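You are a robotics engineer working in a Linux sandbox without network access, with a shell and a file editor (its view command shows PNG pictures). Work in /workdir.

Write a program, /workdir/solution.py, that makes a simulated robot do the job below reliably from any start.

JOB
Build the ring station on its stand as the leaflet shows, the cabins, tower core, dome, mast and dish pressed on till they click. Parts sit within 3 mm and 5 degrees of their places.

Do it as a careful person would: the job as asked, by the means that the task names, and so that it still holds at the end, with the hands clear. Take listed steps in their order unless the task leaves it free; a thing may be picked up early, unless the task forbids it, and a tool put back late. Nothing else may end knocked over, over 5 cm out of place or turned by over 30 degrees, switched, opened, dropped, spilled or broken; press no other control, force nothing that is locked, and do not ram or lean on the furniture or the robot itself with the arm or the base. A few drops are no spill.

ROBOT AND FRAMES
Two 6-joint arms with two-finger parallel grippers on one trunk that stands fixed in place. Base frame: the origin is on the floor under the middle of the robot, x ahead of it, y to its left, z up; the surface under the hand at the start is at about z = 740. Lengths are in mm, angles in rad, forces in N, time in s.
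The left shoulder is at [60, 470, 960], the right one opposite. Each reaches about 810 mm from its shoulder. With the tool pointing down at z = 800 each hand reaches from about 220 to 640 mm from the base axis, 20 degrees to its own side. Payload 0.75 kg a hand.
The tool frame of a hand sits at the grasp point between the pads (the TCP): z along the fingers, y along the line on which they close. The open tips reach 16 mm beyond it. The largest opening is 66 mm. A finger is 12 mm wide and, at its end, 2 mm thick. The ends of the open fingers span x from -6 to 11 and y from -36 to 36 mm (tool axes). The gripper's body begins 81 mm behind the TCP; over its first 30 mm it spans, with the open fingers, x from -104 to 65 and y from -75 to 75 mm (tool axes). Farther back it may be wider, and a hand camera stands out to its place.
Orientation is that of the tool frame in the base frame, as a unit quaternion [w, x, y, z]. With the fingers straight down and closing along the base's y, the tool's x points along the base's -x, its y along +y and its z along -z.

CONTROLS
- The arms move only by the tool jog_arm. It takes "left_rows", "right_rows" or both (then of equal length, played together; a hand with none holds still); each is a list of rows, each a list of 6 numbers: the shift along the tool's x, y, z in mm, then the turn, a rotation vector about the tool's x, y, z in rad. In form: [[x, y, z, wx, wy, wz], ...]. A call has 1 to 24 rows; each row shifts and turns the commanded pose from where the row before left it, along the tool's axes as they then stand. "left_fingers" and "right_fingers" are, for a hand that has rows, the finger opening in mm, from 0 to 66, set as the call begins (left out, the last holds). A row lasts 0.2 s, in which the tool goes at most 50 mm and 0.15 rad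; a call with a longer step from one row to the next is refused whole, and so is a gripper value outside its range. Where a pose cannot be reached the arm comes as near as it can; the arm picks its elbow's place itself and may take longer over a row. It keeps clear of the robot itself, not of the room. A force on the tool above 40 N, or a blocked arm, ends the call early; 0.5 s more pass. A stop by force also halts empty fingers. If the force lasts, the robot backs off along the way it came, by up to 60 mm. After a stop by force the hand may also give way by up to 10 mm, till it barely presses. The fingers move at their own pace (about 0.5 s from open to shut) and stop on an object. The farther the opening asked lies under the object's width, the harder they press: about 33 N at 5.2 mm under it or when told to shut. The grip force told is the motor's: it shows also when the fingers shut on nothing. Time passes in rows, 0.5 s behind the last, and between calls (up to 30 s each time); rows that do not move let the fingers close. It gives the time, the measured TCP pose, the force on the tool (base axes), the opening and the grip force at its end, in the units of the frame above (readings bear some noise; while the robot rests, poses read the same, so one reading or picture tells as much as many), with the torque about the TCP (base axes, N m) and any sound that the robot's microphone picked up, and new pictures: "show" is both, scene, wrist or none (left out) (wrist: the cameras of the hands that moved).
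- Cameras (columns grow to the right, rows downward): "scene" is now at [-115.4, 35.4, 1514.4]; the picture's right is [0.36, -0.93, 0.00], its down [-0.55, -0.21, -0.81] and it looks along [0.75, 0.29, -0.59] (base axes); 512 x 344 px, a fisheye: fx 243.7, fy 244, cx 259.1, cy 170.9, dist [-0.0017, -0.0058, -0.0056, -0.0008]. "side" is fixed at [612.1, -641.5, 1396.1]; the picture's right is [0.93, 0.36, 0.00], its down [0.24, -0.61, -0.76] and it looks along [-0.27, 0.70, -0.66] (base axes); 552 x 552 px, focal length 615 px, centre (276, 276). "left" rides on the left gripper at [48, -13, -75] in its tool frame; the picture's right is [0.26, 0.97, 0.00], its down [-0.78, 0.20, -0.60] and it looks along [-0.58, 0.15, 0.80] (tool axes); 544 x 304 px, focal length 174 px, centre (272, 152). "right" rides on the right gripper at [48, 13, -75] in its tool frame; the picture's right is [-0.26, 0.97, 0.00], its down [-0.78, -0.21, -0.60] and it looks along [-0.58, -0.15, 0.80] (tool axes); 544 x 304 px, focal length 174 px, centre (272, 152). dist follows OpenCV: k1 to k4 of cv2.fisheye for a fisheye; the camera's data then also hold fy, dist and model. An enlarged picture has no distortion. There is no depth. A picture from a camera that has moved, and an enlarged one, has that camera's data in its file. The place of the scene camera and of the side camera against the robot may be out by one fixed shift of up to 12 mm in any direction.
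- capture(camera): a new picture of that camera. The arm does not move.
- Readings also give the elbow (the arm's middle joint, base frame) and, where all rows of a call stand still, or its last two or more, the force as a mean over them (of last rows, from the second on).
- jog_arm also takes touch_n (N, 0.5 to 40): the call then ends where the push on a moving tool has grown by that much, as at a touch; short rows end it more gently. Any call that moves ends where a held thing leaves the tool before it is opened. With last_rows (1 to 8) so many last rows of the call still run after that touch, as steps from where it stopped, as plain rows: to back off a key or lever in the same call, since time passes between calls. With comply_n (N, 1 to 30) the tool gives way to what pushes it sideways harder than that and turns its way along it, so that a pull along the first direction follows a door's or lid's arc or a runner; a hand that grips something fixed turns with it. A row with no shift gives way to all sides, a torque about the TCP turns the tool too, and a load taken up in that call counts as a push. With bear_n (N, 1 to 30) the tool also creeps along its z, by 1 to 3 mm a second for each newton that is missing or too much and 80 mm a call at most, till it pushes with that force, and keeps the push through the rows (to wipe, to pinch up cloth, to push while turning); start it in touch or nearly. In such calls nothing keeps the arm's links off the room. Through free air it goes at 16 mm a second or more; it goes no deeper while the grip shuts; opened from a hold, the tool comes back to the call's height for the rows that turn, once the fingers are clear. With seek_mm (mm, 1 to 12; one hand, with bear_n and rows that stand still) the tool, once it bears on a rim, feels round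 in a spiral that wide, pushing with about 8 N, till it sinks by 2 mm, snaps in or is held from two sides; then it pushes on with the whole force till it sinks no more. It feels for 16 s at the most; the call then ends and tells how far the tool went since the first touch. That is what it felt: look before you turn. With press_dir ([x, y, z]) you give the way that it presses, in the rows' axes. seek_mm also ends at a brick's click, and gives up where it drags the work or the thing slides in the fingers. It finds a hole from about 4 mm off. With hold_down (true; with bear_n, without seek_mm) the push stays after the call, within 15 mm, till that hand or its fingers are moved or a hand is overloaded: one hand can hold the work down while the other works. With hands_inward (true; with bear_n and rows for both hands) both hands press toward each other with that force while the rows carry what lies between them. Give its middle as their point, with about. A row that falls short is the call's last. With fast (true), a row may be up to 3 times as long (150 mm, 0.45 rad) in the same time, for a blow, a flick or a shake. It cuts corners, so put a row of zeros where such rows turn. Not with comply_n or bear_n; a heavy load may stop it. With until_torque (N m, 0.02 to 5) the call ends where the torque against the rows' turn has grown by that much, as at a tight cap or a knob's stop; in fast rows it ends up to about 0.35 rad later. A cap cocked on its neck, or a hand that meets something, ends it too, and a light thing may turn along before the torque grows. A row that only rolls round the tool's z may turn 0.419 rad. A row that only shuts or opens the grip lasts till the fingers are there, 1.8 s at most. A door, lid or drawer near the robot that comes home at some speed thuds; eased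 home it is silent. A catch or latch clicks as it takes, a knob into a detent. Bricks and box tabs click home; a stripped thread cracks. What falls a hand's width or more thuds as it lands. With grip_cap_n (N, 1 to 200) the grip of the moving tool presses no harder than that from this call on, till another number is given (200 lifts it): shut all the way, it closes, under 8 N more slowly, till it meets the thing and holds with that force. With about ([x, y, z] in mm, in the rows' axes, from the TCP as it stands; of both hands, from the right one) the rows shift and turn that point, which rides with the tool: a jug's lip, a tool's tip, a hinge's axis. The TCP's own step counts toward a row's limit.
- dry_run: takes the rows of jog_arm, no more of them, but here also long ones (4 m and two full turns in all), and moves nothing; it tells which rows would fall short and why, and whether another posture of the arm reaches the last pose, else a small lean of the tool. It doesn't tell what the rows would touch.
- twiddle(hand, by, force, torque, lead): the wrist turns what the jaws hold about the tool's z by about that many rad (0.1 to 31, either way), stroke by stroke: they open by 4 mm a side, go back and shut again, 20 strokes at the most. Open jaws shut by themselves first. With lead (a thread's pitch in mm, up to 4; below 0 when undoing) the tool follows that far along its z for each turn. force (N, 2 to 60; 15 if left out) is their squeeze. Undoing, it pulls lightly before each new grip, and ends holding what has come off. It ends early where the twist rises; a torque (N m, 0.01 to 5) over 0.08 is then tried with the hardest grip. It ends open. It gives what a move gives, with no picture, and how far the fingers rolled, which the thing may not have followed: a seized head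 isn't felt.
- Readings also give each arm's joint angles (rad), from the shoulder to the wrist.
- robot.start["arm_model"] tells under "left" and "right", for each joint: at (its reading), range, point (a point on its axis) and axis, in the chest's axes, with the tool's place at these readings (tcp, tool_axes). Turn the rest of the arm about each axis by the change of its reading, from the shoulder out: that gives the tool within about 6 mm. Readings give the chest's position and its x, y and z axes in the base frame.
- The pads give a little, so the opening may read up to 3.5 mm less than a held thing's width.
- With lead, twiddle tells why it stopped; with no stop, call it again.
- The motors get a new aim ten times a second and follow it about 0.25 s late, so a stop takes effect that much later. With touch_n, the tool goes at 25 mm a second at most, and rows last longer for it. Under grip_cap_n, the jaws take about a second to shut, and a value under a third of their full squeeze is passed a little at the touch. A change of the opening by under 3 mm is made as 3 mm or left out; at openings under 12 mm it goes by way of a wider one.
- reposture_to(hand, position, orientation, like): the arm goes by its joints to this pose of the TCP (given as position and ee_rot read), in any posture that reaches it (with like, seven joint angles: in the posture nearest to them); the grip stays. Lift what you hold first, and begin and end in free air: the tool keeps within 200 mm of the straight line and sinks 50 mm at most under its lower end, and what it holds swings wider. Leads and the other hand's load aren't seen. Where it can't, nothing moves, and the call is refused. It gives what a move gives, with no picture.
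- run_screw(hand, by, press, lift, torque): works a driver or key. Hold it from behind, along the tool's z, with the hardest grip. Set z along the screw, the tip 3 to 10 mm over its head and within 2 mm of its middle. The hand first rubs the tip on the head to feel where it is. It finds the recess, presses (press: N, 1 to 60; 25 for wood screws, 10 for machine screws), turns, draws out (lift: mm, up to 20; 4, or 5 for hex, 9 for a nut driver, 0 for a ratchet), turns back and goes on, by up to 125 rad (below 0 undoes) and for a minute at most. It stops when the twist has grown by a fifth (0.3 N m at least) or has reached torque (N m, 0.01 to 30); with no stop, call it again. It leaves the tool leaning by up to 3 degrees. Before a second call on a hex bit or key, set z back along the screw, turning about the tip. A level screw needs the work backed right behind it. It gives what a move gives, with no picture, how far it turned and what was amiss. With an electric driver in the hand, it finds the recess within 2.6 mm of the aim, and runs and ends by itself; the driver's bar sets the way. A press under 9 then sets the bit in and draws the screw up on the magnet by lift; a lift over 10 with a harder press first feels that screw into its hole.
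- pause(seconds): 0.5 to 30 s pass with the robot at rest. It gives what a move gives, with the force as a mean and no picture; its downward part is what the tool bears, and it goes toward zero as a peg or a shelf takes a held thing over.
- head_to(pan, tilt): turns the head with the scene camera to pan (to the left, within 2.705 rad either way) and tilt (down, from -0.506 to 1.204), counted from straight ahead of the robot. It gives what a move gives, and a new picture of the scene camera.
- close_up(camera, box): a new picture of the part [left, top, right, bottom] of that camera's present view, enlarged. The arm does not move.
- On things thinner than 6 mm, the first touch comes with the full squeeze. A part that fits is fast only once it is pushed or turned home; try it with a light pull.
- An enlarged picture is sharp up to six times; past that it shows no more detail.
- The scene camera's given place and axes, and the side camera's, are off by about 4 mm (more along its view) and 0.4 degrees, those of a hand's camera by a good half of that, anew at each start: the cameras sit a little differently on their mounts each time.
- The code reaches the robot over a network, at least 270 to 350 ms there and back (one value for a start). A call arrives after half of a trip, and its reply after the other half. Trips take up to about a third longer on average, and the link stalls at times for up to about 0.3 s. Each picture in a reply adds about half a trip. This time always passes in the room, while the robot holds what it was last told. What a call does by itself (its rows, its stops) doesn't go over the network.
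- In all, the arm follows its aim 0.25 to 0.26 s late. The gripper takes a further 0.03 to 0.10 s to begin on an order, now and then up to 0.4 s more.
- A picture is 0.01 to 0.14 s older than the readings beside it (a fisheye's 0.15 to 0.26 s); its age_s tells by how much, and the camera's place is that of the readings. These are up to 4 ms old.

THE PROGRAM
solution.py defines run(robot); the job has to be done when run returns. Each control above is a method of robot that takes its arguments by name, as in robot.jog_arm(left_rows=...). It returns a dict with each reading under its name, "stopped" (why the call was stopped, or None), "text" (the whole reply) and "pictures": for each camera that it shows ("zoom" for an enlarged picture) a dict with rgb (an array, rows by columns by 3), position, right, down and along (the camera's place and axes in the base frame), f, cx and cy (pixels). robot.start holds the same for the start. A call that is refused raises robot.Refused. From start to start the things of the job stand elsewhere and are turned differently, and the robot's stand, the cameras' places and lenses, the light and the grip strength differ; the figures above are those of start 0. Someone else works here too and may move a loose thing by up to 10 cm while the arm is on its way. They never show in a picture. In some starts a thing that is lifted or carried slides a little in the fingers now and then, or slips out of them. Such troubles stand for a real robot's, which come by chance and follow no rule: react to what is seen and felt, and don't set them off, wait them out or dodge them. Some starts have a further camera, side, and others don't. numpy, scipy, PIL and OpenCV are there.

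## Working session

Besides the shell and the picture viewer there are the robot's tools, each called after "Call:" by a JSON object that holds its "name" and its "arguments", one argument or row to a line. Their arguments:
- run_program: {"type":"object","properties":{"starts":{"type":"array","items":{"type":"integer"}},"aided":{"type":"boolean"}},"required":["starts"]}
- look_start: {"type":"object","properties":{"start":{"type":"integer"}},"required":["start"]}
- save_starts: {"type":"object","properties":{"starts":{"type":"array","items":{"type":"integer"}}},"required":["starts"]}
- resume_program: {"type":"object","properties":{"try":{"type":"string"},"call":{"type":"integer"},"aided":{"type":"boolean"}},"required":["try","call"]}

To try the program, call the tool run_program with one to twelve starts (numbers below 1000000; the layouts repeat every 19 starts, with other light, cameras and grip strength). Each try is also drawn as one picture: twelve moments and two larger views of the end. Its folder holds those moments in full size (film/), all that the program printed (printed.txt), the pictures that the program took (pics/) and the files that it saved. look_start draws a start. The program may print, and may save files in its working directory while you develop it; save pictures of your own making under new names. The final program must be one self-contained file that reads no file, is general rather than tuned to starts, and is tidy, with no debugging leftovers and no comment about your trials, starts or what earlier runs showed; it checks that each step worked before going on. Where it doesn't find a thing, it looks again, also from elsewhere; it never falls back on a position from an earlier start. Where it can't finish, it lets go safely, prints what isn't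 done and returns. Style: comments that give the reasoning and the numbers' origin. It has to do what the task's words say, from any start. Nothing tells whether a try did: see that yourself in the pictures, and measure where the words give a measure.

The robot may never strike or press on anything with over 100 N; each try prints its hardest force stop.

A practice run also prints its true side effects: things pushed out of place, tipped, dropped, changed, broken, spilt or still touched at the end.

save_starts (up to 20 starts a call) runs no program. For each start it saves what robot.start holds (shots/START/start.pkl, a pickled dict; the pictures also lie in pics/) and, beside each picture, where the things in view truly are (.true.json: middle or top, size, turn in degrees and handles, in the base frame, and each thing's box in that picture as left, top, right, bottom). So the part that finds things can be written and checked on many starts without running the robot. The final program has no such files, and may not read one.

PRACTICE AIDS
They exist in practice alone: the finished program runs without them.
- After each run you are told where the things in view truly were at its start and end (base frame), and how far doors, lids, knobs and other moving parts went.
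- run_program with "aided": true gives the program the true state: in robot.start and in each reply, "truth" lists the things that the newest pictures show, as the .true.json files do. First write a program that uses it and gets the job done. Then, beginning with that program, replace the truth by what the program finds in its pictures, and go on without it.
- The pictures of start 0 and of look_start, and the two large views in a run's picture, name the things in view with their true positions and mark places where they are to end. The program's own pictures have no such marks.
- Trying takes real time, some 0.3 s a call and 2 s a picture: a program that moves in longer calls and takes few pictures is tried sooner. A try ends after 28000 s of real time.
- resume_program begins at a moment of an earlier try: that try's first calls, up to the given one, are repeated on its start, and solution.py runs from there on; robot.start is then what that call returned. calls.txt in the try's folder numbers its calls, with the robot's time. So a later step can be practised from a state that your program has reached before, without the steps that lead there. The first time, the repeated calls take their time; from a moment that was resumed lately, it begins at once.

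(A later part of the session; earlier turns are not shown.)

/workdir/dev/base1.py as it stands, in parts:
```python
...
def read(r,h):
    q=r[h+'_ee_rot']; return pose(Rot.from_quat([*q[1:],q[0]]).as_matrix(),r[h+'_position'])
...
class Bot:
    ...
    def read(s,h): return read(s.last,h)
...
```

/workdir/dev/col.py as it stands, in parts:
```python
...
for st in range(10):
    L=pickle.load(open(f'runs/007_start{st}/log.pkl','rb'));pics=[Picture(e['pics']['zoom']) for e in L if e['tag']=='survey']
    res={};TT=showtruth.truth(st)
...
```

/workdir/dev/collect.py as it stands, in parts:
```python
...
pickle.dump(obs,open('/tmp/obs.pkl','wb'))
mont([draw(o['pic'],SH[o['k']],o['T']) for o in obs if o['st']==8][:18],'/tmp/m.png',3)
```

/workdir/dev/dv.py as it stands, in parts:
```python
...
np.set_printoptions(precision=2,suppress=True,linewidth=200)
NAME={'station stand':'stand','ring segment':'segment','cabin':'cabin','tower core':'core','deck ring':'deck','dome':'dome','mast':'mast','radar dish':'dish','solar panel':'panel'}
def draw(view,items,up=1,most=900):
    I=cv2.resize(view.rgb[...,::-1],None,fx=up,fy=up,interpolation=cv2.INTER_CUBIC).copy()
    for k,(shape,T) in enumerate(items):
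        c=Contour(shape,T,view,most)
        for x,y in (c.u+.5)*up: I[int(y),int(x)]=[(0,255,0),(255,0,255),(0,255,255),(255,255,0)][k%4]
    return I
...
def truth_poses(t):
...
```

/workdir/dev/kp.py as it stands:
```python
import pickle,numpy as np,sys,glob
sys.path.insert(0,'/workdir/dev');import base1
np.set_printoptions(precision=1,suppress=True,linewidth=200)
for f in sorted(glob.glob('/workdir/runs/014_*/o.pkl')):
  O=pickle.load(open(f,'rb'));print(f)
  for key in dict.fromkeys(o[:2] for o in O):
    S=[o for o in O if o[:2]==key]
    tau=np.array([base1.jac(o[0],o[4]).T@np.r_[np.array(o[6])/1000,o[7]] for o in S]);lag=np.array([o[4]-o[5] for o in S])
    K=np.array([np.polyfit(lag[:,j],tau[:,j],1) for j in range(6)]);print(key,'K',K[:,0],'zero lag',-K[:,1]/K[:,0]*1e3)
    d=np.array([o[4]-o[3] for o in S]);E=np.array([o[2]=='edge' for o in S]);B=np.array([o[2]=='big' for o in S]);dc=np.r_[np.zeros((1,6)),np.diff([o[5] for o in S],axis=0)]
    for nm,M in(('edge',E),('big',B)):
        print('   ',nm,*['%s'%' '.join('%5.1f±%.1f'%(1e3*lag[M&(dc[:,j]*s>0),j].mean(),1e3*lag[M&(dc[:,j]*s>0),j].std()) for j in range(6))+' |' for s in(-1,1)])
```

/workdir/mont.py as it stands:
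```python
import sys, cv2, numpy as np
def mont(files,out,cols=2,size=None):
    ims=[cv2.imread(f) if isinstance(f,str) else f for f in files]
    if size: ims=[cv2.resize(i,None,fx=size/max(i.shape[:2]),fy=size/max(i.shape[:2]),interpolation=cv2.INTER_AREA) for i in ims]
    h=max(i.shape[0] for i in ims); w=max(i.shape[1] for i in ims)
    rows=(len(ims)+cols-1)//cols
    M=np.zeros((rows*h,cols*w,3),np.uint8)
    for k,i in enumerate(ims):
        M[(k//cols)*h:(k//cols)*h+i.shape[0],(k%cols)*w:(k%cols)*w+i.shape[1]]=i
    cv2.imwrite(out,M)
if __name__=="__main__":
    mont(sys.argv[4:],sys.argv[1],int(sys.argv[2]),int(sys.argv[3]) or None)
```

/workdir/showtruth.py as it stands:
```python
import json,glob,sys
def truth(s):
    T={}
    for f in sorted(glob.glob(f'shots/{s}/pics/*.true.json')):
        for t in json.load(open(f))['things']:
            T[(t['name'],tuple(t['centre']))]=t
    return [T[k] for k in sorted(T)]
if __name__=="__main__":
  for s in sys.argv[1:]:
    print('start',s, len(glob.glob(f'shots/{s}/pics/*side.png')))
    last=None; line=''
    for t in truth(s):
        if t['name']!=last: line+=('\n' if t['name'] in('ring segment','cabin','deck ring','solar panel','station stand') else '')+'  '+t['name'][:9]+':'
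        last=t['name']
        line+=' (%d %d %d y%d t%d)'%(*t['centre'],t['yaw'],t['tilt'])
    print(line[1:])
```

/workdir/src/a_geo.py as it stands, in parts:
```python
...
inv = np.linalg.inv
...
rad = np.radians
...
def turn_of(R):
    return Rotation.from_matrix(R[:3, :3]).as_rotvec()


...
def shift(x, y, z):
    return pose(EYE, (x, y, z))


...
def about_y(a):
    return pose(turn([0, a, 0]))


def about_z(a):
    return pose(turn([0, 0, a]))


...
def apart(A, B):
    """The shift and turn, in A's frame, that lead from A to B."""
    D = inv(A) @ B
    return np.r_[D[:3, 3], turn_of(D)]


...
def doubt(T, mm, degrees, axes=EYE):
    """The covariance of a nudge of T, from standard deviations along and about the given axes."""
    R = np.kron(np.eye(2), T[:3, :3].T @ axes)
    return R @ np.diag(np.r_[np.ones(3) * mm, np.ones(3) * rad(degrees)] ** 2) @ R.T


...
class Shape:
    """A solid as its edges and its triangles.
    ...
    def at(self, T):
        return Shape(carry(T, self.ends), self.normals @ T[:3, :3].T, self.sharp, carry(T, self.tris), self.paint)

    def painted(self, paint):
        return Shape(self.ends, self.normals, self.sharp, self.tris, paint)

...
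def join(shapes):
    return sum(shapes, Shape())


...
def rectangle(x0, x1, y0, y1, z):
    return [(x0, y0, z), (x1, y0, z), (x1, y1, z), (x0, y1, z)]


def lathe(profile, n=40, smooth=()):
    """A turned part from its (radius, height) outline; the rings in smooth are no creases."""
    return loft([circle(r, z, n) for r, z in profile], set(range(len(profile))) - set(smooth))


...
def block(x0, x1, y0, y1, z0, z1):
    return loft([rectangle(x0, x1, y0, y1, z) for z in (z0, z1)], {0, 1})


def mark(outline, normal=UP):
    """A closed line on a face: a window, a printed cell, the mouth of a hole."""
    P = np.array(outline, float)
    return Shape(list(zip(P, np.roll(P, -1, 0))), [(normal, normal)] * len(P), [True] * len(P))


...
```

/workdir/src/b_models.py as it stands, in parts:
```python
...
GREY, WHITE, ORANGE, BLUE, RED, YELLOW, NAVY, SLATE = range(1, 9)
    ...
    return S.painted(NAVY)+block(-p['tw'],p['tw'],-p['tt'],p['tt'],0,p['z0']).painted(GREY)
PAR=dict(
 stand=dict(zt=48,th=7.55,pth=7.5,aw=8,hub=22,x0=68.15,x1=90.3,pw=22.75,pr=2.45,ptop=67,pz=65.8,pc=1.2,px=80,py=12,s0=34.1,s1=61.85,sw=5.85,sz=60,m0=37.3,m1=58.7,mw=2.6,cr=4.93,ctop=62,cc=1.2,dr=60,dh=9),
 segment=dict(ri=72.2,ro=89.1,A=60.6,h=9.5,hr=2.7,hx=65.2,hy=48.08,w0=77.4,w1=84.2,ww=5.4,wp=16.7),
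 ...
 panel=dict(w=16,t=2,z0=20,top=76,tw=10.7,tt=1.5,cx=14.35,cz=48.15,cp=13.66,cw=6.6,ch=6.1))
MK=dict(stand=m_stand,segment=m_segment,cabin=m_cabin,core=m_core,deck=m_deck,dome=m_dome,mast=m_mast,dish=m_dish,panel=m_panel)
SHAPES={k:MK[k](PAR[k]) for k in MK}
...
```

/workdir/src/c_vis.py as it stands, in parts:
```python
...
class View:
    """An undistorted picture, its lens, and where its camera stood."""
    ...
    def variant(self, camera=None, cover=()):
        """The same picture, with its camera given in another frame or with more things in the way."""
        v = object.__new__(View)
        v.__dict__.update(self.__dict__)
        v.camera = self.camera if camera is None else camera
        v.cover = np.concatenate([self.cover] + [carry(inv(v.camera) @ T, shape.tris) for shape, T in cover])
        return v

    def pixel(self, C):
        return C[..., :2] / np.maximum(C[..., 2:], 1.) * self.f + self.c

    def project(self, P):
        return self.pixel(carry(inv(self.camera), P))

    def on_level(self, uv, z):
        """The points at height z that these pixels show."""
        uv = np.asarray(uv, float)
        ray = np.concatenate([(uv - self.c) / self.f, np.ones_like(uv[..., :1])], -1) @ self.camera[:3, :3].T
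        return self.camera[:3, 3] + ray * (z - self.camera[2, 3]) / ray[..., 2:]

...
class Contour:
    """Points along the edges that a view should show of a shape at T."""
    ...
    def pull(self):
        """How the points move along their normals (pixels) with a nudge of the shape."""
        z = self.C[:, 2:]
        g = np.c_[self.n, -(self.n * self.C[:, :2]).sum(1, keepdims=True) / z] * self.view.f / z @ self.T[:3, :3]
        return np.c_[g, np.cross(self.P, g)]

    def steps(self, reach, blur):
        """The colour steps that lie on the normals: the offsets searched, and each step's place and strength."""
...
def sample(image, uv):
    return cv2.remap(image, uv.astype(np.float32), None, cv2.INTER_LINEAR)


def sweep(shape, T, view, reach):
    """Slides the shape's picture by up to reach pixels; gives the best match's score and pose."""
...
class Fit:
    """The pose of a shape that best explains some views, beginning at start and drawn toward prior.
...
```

```bash
python3 /workdir/dev/kp.py
```

```text
/workdir/runs/014_start3/o.pkl
('right', 0) K [ 36.1 110.4 111.9   7.2 -12.2   5.1] zero lag [-2.  20.5  4.7 -1.4 -8.1 -0.6]
    edge   2.2±0.3  41.2±0.9  10.5±2.4   1.5±1.6   5.3±2.2   4.2±1.1 |  -3.7±0.8   6.6±1.0   0.1±1.1  -1.5±2.9  -0.8±1.1  -4.7±1.3 |
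    big  -1.1±2.5  41.9±3.0  11.4±4.6   1.8±1.3   7.1±1.6   5.0±1.2 |  -0.1±2.4   9.0±1.7  -5.4±3.1  -2.6±0.6   3.0±3.1  -6.0±0.8 |
('right', 1) K [153.5  65.6 193.1  -2.6 -95.9   2.1] zero lag [ 1.3 10.2  6.1  5.7 -3.1  3.2]
    edge   3.2±1.6  26.9±1.4  14.0±1.8  -1.2±1.2   3.0±2.3   1.8±1.9 |  -1.8±0.4   1.1±0.6  -0.5±3.1  -5.7±4.7  -7.9±1.4  -5.0±1.2 |
    big   1.8±0.9  29.0±0.4  11.6±1.0  -2.3±3.5   6.3±1.8   2.0±3.7 |  -1.7±1.0   3.0±1.1  -3.8±2.1  -8.7±0.9  -2.6±2.3  -1.3±1.7 |
('right', 2) K [ 24.3  31.1 248.5  -0.5 -69.8   7.6] zero lag [ 0.   9.1  6.2 11.4 -0.8 -2.1]
    edge   2.1±1.2  41.7±1.1  14.7±2.8  -1.2±2.6   5.4±3.5   3.8±3.9 |  -2.5±0.7   6.9±1.2  -1.3±1.5  -0.2±5.2   0.7±2.0  -5.5±6.9 |
    big  -1.6±3.4  42.8±0.8  17.2±4.0   2.2±3.6   6.6±1.0   3.6±3.7 |   2.0±3.0   6.8±2.1  -1.9±1.2  -2.4±4.8  -1.4±4.3 -10.0±0.0 |
('left', 0) K [ 62.7 103.5  93.4  15.5  29.4  -0.8] zero lag [ 0.9 18.7  8.6  2.5 10.  -8.8]
    edge   2.3±1.0  39.3±2.3  11.1±1.5   2.2±1.8   1.3±5.0   1.5±1.5 |  -2.3±1.4   5.2±2.3   2.1±3.6  -2.3±2.0  -0.3±1.8  -4.7±2.4 |
    big  -1.6±2.2  38.9±1.7  14.3±3.1   4.9±1.4   6.1±3.0   4.2±3.0 |   1.4±2.5   5.5±0.6  -0.3±1.3  -4.3±0.4  -5.5±0.8  -8.0±3.3 |
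/workdir/runs/014_start4/o.pkl
('right', 0) K [ 82.6 101.8  88.5  14.7  18.2   6.9] zero lag [-0.5 20.6  9.8 -1.6 21.  -0.6]
    edge   3.4±0.8  39.4±1.2   9.3±1.6   1.7±1.6   2.0±3.7   2.7±2.2 |  -2.7±0.3   6.3±1.4   2.8±2.7  -2.6±1.3   0.2±3.4  -4.0±1.2 |
    big  -0.0±1.7  39.2±1.5  12.2±2.0   2.2±2.6   4.1±2.0   3.2±2.4 |  -0.6±3.5   8.6±2.2  -0.7±4.4  -4.6±0.3   2.4±1.6  -5.0±1.6 |
('right', 1) K [124.8  67.6 230.4  20.9 -84.4  -0.8] zero lag [ 2.   9.9  5.2 -4.3 -2.9 -3.2]
    edge   3.2±1.4  26.8±1.2  11.0±1.1  -2.2±1.5   3.9±1.2   2.0±1.9 |  -3.2±1.3   3.9±1.4  -1.3±1.5  -5.3±1.5  -2.9±1.6  -2.2±1.8 |
    big   3.5±1.8  26.5±0.7  11.4±0.7  -3.7±1.7   5.3±1.4   5.3±4.0 |  -1.2±1.6   3.4±1.3  -2.0±0.8  -8.0±1.6  -5.0±1.7  -1.3±3.1 |
('right', 2) K [ 49.1  42.2 278.6   6.7  84.1   7.3] zero lag [-1.4 17.6  5.6 -1.2  7.2 -0.1]
    edge   3.5±0.6  39.5±0.8   9.3±0.8   2.3±3.7   6.2±4.0   3.5±3.9 |  -7.0±4.3   8.5±0.5   2.1±1.3  -0.7±2.9   3.4±3.3  -3.2±2.2 |
    big   0.3±1.5  40.2±1.4  13.9±2.7   2.6±3.7   8.1±3.8   6.0±7.3 |  -4.6±3.4   7.1±0.6  -0.4±2.3  -5.3±2.5  -0.8±5.0  -2.0±0.8 |
('left', 0) K [39.  91.3 20.5 18.8 42.4 -3.9] zero lag [-0.5 17.6  0.8 -0.6  4.  -0.7]
    edge   2.9±0.5  38.0±1.4  10.3±2.4   1.7±1.7   3.3±2.6   3.0±1.2 |  -2.4±0.9   7.2±1.7   2.9±1.7  -4.4±1.5  -0.8±2.5  -2.5±0.5 |
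    big   0.8±2.5  38.6±2.1  10.8±3.8   1.5±1.3  10.6±2.2   2.2±3.3 |   1.0±2.4   8.1±1.3  -2.2±2.8  -3.0±2.4  -0.7±3.0  -2.0±2.2 |
```

```bash
cd /workdir/src; cat >> c_vis.py <<'EOF'


def mosaic(pictures, f=1000.):
    """One large view from enlarged pictures that one camera took without moving."""
    views = [View(p) for p in pictures]
    corners = np.array([(np.array(p) - v.c) / v.f * f for v in views for p in ((0, 0), (v.w - 1, v.h - 1))])
    c = -corners.min(0)
    size = tuple((corners.max(0) + c).astype(int))
    total, weight = 0, 1e-6
    for v in views:
        k = f / v.f
        A = np.c_[np.eye(2) * k, c - k * v.c]
        # Each picture has its own exposure; a wide blend keeps the seams from looking like edges.
        rim = np.minimum.outer(*(np.minimum(np.arange(n), np.arange(n)[::-1]) for n in (v.h, v.w))).astype(np.float32)
        w = cv2.warpAffine(rim, A, size)[..., None] ** 2
        total, weight = total + w * cv2.warpAffine(v.rgb, A, size, flags=cv2.INTER_CUBIC), weight + w
    return views[0].with_picture((total / weight).astype(np.uint8), f, c)
EOF
python3 - <<'EOF'
s=open('c_vis.py').read()
s=s.replace('''    def pixel(self, C):''','''    def with_picture(self, rgb, f, c):
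        v = self.variant()
        v.rgb, (v.h, v.w), v.f, v.c, v.kept = rgb, rgb.shape[:2], f, c, {}
        return v

    def around(self, point, radius):
        """The piece of the picture that shows everything within radius mm of a point."""
        r = radius * self.f / norm(point - self.camera[:3, 3]) + 12
        u = self.project(point)
        lo = np.clip(u - r, 0, (self.w - 24, self.h - 24)).astype(int)
        hi = np.maximum(u + r, lo + 24).astype(int)
        return self.with_picture(self.rgb[lo[1]:hi[1], lo[0]:hi[0]], self.f, self.c - lo)

    def pixel(self, C):''')
open('c_vis.py','w').write(s)
EOF
cd /workdir/dev; cat > t_mos.py <<'EOF'
from dv import *
import showtruth; os.chdir('/workdir')
ims=[]
for st in range(10):
    L=pickle.load(open(f'runs/007_start{st}/log.pkl','rb'));v=mosaic([e['pics']['zoom'] for e in L if e['tag']=='survey'])
    TT=showtruth.truth(st);W=truth_poses([t for t in TT if t['name']=='station stand'][0])[0]
    c=v.around(W[:3,3],140);s,T=sweep(SHAPES['stand'],W,c,30);f=Fit(SHAPES['stand'],[c],T,doubt(T,20,(.3,.3,5)))
    off=W[:3,3]-f.T[:3,3];print(st,v.w,v.h,'%.2f'%f.match,off,np.sqrt(np.diag(f.cov))[:3])
    v=v.variant(shift(*off)@v.camera);pickle.dump((v,TT),open(f'/tmp/mos{st}.pkl','wb'))
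    if st in(0,5):
        X,Y=np.meshgrid(np.arange(800,230,-.7),np.arange(450,-550,-.7),indexing='ij');I=sample(v.rgb,v.project(np.stack([X,Y,X*0+745],-1)))[...,::-1].copy()
        for x in range(300,800,100): cv2.putText(I,str(x),(0,int((800-x)/.7)),0,.5,(0,0,255));I[int((800-x)/.7),::6]=(0,0,255)
        for y in range(-500,450,100): cv2.putText(I,str(y),(int((450-y)/.7),12),0,.5,(0,0,255));I[::6,int((450-y)/.7)]=(0,0,255)
        ims.append(I)
mont.mont(ims,'/tmp/m.png',1)
EOF
python3 t_mos.py
```

```text
0 1340 804 0.73 [ -7.58  -1.6  -12.44] [0.17 0.97 1.18]
1 1340 806 0.72 [ 1.29  4.04 -4.18] [0.23 0.98 1.21]
2 1342 805 0.70 [-5.8  -4.08 -4.61] [0.19 1.13 1.24]
3 1342 804 0.74 [-4.56  2.29  7.12] [0.22 0.85 1.18]
4 1341 806 0.73 [ -7.4    6.56 -13.2 ] [0.99 0.22 1.22]
5 1340 804 0.74 [ 1.36  5.23 -6.85] [0.28 1.16 1.21]
6 1341 806 0.71 [-4.87 -3.1  -7.93] [1.02 0.2  1.27]
7 1340 805 0.75 [  2.95   8.67 -11.04] [1.17 0.17 1.28]
8 1342 806 0.74 [-5.47 -6.02 -4.85] [0.16 0.88 1.14]
9 1341 805 0.79 [-4.88 -1.87 -2.95] [0.95 0.17 1.17]
```

View /tmp/m.png

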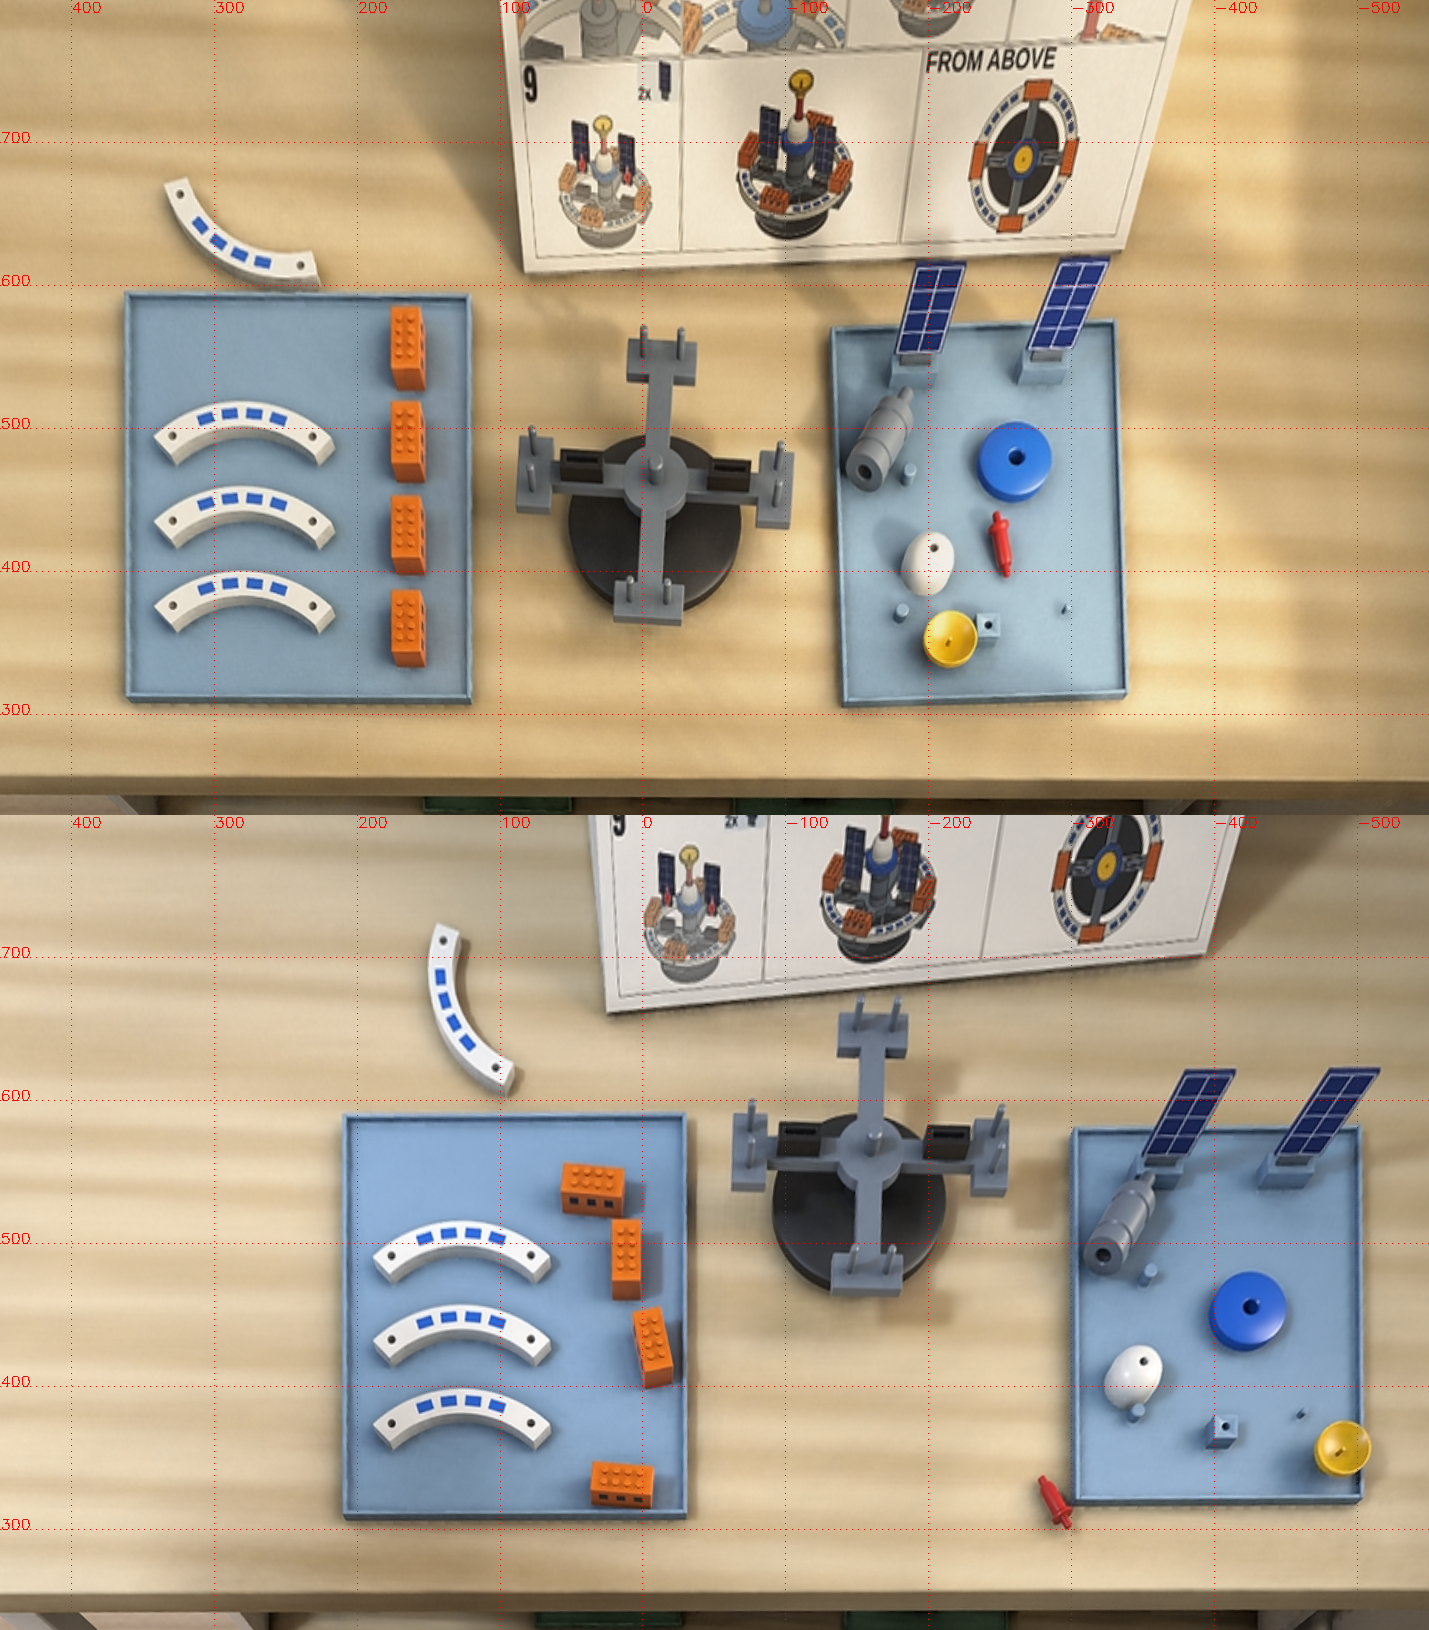

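```bash
cd /workdir/src; python3 - <<'EOF'
s=open('b_models.py').read()
s=s.replace("PAR=dict(\n","""def m_tray(p):
    x,y,w,h,f=p['x'],p['y'],p['w'],p['h'],5
    S=block(-x,x,-y,y,0,h);S=Shape(S.ends,S.normals,S.sharp,block(-x,x,-y,y,0,f).tris)+mark(rectangle(w-x,x-w,w-y,y-w,h))
    return S+Shape(tris=join([block(-x,w-x,-y,y,0,h),block(x-w,x,-y,y,0,h),block(-x,x,-y,w-y,0,h),block(-x,x,y-w,y,0,h)]).tris)
def m_ring_tray(p): return m_tray(p).painted(SLATE)
def m_tower_tray(p):
    S=m_tray(p)
    for k in 'abc': S=S+lathe([(p[k+'r'],5),(p[k+'r'],p[k+'h'])],16).at(shift(p[k+'x'],p[k+'y'],0))
    S=S+block(-p['mw'],p['mw'],-p['mw'],p['mw'],5,p['mh']).at(shift(p['mx'],p['my'],0))
    for s in(1,-1): S=S+block(-p['pt'],p['pt'],-p['pw'],p['pw'],5,p['ph']).at(shift(p['px'],s*p['py'],0))
    return S.painted(SLATE)
def m_leaflet(p):
    w,b=p['w'],p['b'];N=(-1,0,0)
    S=block(0,4,-w,w,0,p['h'])
    def box(y0,y1,z0,z1): return mark([(-.1,y0,z0),(-.1,y1,z0),(-.1,y1,z1),(-.1,y0,z1)],N)
    S=S+box(b-w,p['y1'],b,p['z1'])+box(p['y2'],w-b,b,p['z1'])
    return S.at(about_y(p['lean']/100))
PAR=dict(
 ring_tray=dict(x=140,y=120,w=3,h=9),
 tower_tray=dict(x=130,y=100,w=3,h=9,ax=25,ay=50,ar=4.7,ah=13,bx=-72,by=55,br=4.7,bh=13,cx=-72,cy=-57,cr=2.3,ch=10,mx=-82,my=0,mw=8,mh=17,px=95,py=45,pt=6,pw=16,ph=17),
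 leaflet=dict(w=210,h=297,b=8,y1=-54,y2=100,z1=90,lean=30),
""")
s=s.replace("MK=dict(stand","MK=dict(ring_tray=m_ring_tray,tower_tray=m_tower_tray,leaflet=m_leaflet,stand")
open('b_models.py','w').write(s)
EOF
cd ../dev; cat > dims2.py <<'EOF'
from dv import *
def fit_dims(kind,obs,free,iters=6,prior=1.,verbose=True,first=1):
    """obs: list of dict(views,T,prior,cov). Joint fit of dims and poses."""
    p=dict(PAR[kind]);p0=dict(p)
    for it in range(iters):
        S=MK[kind](p);dS=[(MK[kind]({**p,k:p[k]+.01}).ends-S.ends)/.01 for k in free];dS=np.array(dS)
        H=np.eye(len(free))/prior**2;g=H@np.array([p0[k]-p[k] for k in free]);ms=[]
        for o in obs:
            f=Fit(S,o['views'],o['prior'],o['cov'],o['T'],first if it<2 else 2);o['T']=f.T;o['match']=f.match;ms.append(f.match)
            A=np.zeros((6+len(free),)*2);b=np.zeros(6+len(free));W=inv(o['cov']);A[:6,:6]=W;b[:6]=W@apart(f.T,o['prior'])
            for v in o['views']:
                c=Contour(S,f.T,v,900)
                if len(c.u)<10: continue
                w=max(1,(2.5 if it<iters/2 else 1.2)*min(1,.5*v.f/c.C[:,2].mean()));t,place,s=c.steps(3*w,1.);like=s*s*np.exp(-.5*(place/w)**2);L=like.sum(1);r=(like*place).sum(1)/(L+1e-9)
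                J=c.pull();dP=dS[:,c.edge,0]*(1-c.part[:,None])+dS[:,c.edge,1]*c.part[:,None];J=np.c_[J,np.einsum('kni,ni->nk',dP,J[:,:3])]
                wt=L/(L+.05)*min(1,100/len(r))/(.3**2+(.05*v.f/c.C[:,2])**2);A+=J.T@(J*wt[:,None]);b+=J.T@(wt*r)
            K=A[6:,:6]@inv(A[:6,:6]);H+=A[6:,6:]-K@A[:6,6:];g+=b[6:]-K@b[:6]
        d=np.linalg.solve(H,g)
        for k,x in zip(free,d): p[k]+=x
    sd=np.sqrt(np.diag(inv(H)))
    if verbose: print(kind,len(obs),'match %.2f'%np.mean(ms),' '.join('%s=%.2f(%.2f)'%(k,p[k],s) for k,s in zip(free,sd)))
    return p
EOF
cat > t_tray.py <<'EOF'
from dims2 import *
O={k:[] for k in('ring_tray','tower_tray','leaflet')};ims=[]
for st in range(10):
    v,TT=pickle.load(open(f'/tmp/mos{st}.pkl','rb'));W=truth_poses([t for t in TT if t['name']=='station stand'][0])[0]
    for k,c,r in(('ring_tray',(450,W[1,3]+250),260),('tower_tray',(450,W[1,3]-240),240),('leaflet',(660,W[1,3]-50),380)):
        cv=v.around(np.array([*c,750.]),r+60);best=(0,)
        for yaw in range(-14,15,2):
            s,T=sweep(SHAPES[k],shift(*c,740)@about_z(rad(yaw)),cv,130)
            if s>best[0]: best=(s,T)
        T=best[1];T[:3,3]=cv.on_level(cv.project(T[:3,3]),740)
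        C=doubt(T,(15,15,1),(.2,.2,4));f=Fit(SHAPES[k],[cv],T,C);print(st,k,'%.2f %.2f'%(best[0],f.match),f.T[:3,3],np.degrees(turn_of(f.T))[2].round(1),end=' | ')
        cv.kept={};O[k].append(dict(views=[cv.around(f.T[:3,3],r-30)],T=f.T,prior=T,cov=C))
    print()
for k in O:
    p=fit_dims(k,O[k],[x for x in PAR[k] if not(k=='leaflet' and x=='h')],8,4)
    ims+=[draw(o['views'][0],[(MK[k](p),o['T'])]) for o in O[k][:2]]
mont.mont(ims,'/tmp/m.png',3,560)
EOF
python3 t_tray.py
```

```text
0 ring_tray 0.62 0.92 [449.64 240.17 739.66] 0.1 | 0 tower_tray 0.59 0.64 [ 440.66 -235.88  738.22] 1.8 | 0 leaflet 0.70 0.56 [ 624.29 -126.48  738.46] 2.8 | 
1 ring_tray 0.74 0.82 [435.8  247.95 739.77] 2.3 | 1 tower_tray 0.68 0.71 [ 446.65 -240.63  739.92] -0.5 | 1 leaflet 0.63 0.42 [690.02 -14.69 738.83] -4.1 | 
2 ring_tray 0.57 0.90 [490.83 204.62 741.01] 0.3 | 2 tower_tray 0.53 0.66 [ 495.43 -279.47  739.13] -3.8 | 2 leaflet 0.57 0.49 [721.43 -70.14 738.45] -3.3 | 
3 ring_tray 0.58 0.86 [398.24 239.66 739.19] 0.3 | 3 tower_tray 0.58 0.61 [ 397.45 -257.5   738.79] 3.5 | 3 leaflet 0.69 0.36 [631.45  45.6  738.62] 0.2 | 
4 ring_tray 0.63 0.95 [390.34  89.65 737.74] -1.7 | 4 tower_tray 0.66 0.66 [ 389.17 -391.62  740.54] -0.6 | 4 leaflet 0.65 0.44 [ 579.31 -205.06  741.86] 0.9 | 
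5 ring_tray 0.78 0.91 [448.03  89.54 739.19] 0.2 | 5 tower_tray 0.71 0.69 [ 448.48 -400.54  740.53] 0.1 | 5 leaflet 0.66 0.68 [ 690.15 -182.25  738.14] 5.5 | 
6 ring_tray 0.77 0.87 [447.49 190.81 740.03] 0.3 | 6 tower_tray 0.72 0.69 [ 449.66 -290.32  739.27] 0.0 | 6 leaflet 0.49 0.24 [675.13 -63.24 739.86] 6.3 | 
7 ring_tray 0.39 0.82 [501.25 189.42 738.18] -0.4 | 7 tower_tray 0.43 0.50 [ 498.46 -290.85  738.32] -0.2 | 7 leaflet 0.61 0.67 [ 713.31 -107.4   738.14] 7.5 | 
8 ring_tray 0.68 0.95 [398.47 189.85 739.24] 0.3 | 8 tower_tray 0.68 0.56 [ 389.17 -298.    738.62] 2.2 | 8 leaflet 0.71 0.55 [632.78 -37.25 738.1 ] -6.9 | 
9 ring_tray 0.63 0.97 [390.26 205.42 737.72] -0.0 | 9 tower_tray 0.67 0.65 [ 401.54 -291.3   739.22] 0.4 | 9 leaflet 0.72 0.38 [ 617.55 -117.32  742.7 ] -9.4 | 
ring_tray 10 match 0.96 x=139.00(0.10) y=118.23(0.06) w=-0.05(0.02) h=8.35(0.07)
tower_tray 10 match 0.83 x=128.81(0.10) y=97.62(0.05) w=0.07(0.03) h=8.44(0.07) ax=25.80(0.30) ay=50.62(0.18) ar=4.14(0.11) ah=14.63(0.42) bx=-68.77(0.27) by=56.36(0.19) br=5.94(0.12) bh=13.12(0.42) cx=-68.74(0.32) cy=-57.85(0.26) cr=2.15(0.15) ch=5.38(0.51) mx=-83.95(0.17) my=0.25(0.13) mw=7.96(0.06) mh=16.86(0.26) px=96.84(0.13) py=44.97(0.08) pt=7.77(0.07) pw=15.57(0.08) ph=17.66(0.13)
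leaflet 10 match 0.77 w=212.24(0.10) b=8.34(0.03) y1=-52.47(0.07) y2=100.28(0.08) z1=85.31(0.06) lean=52.44(0.16)
```

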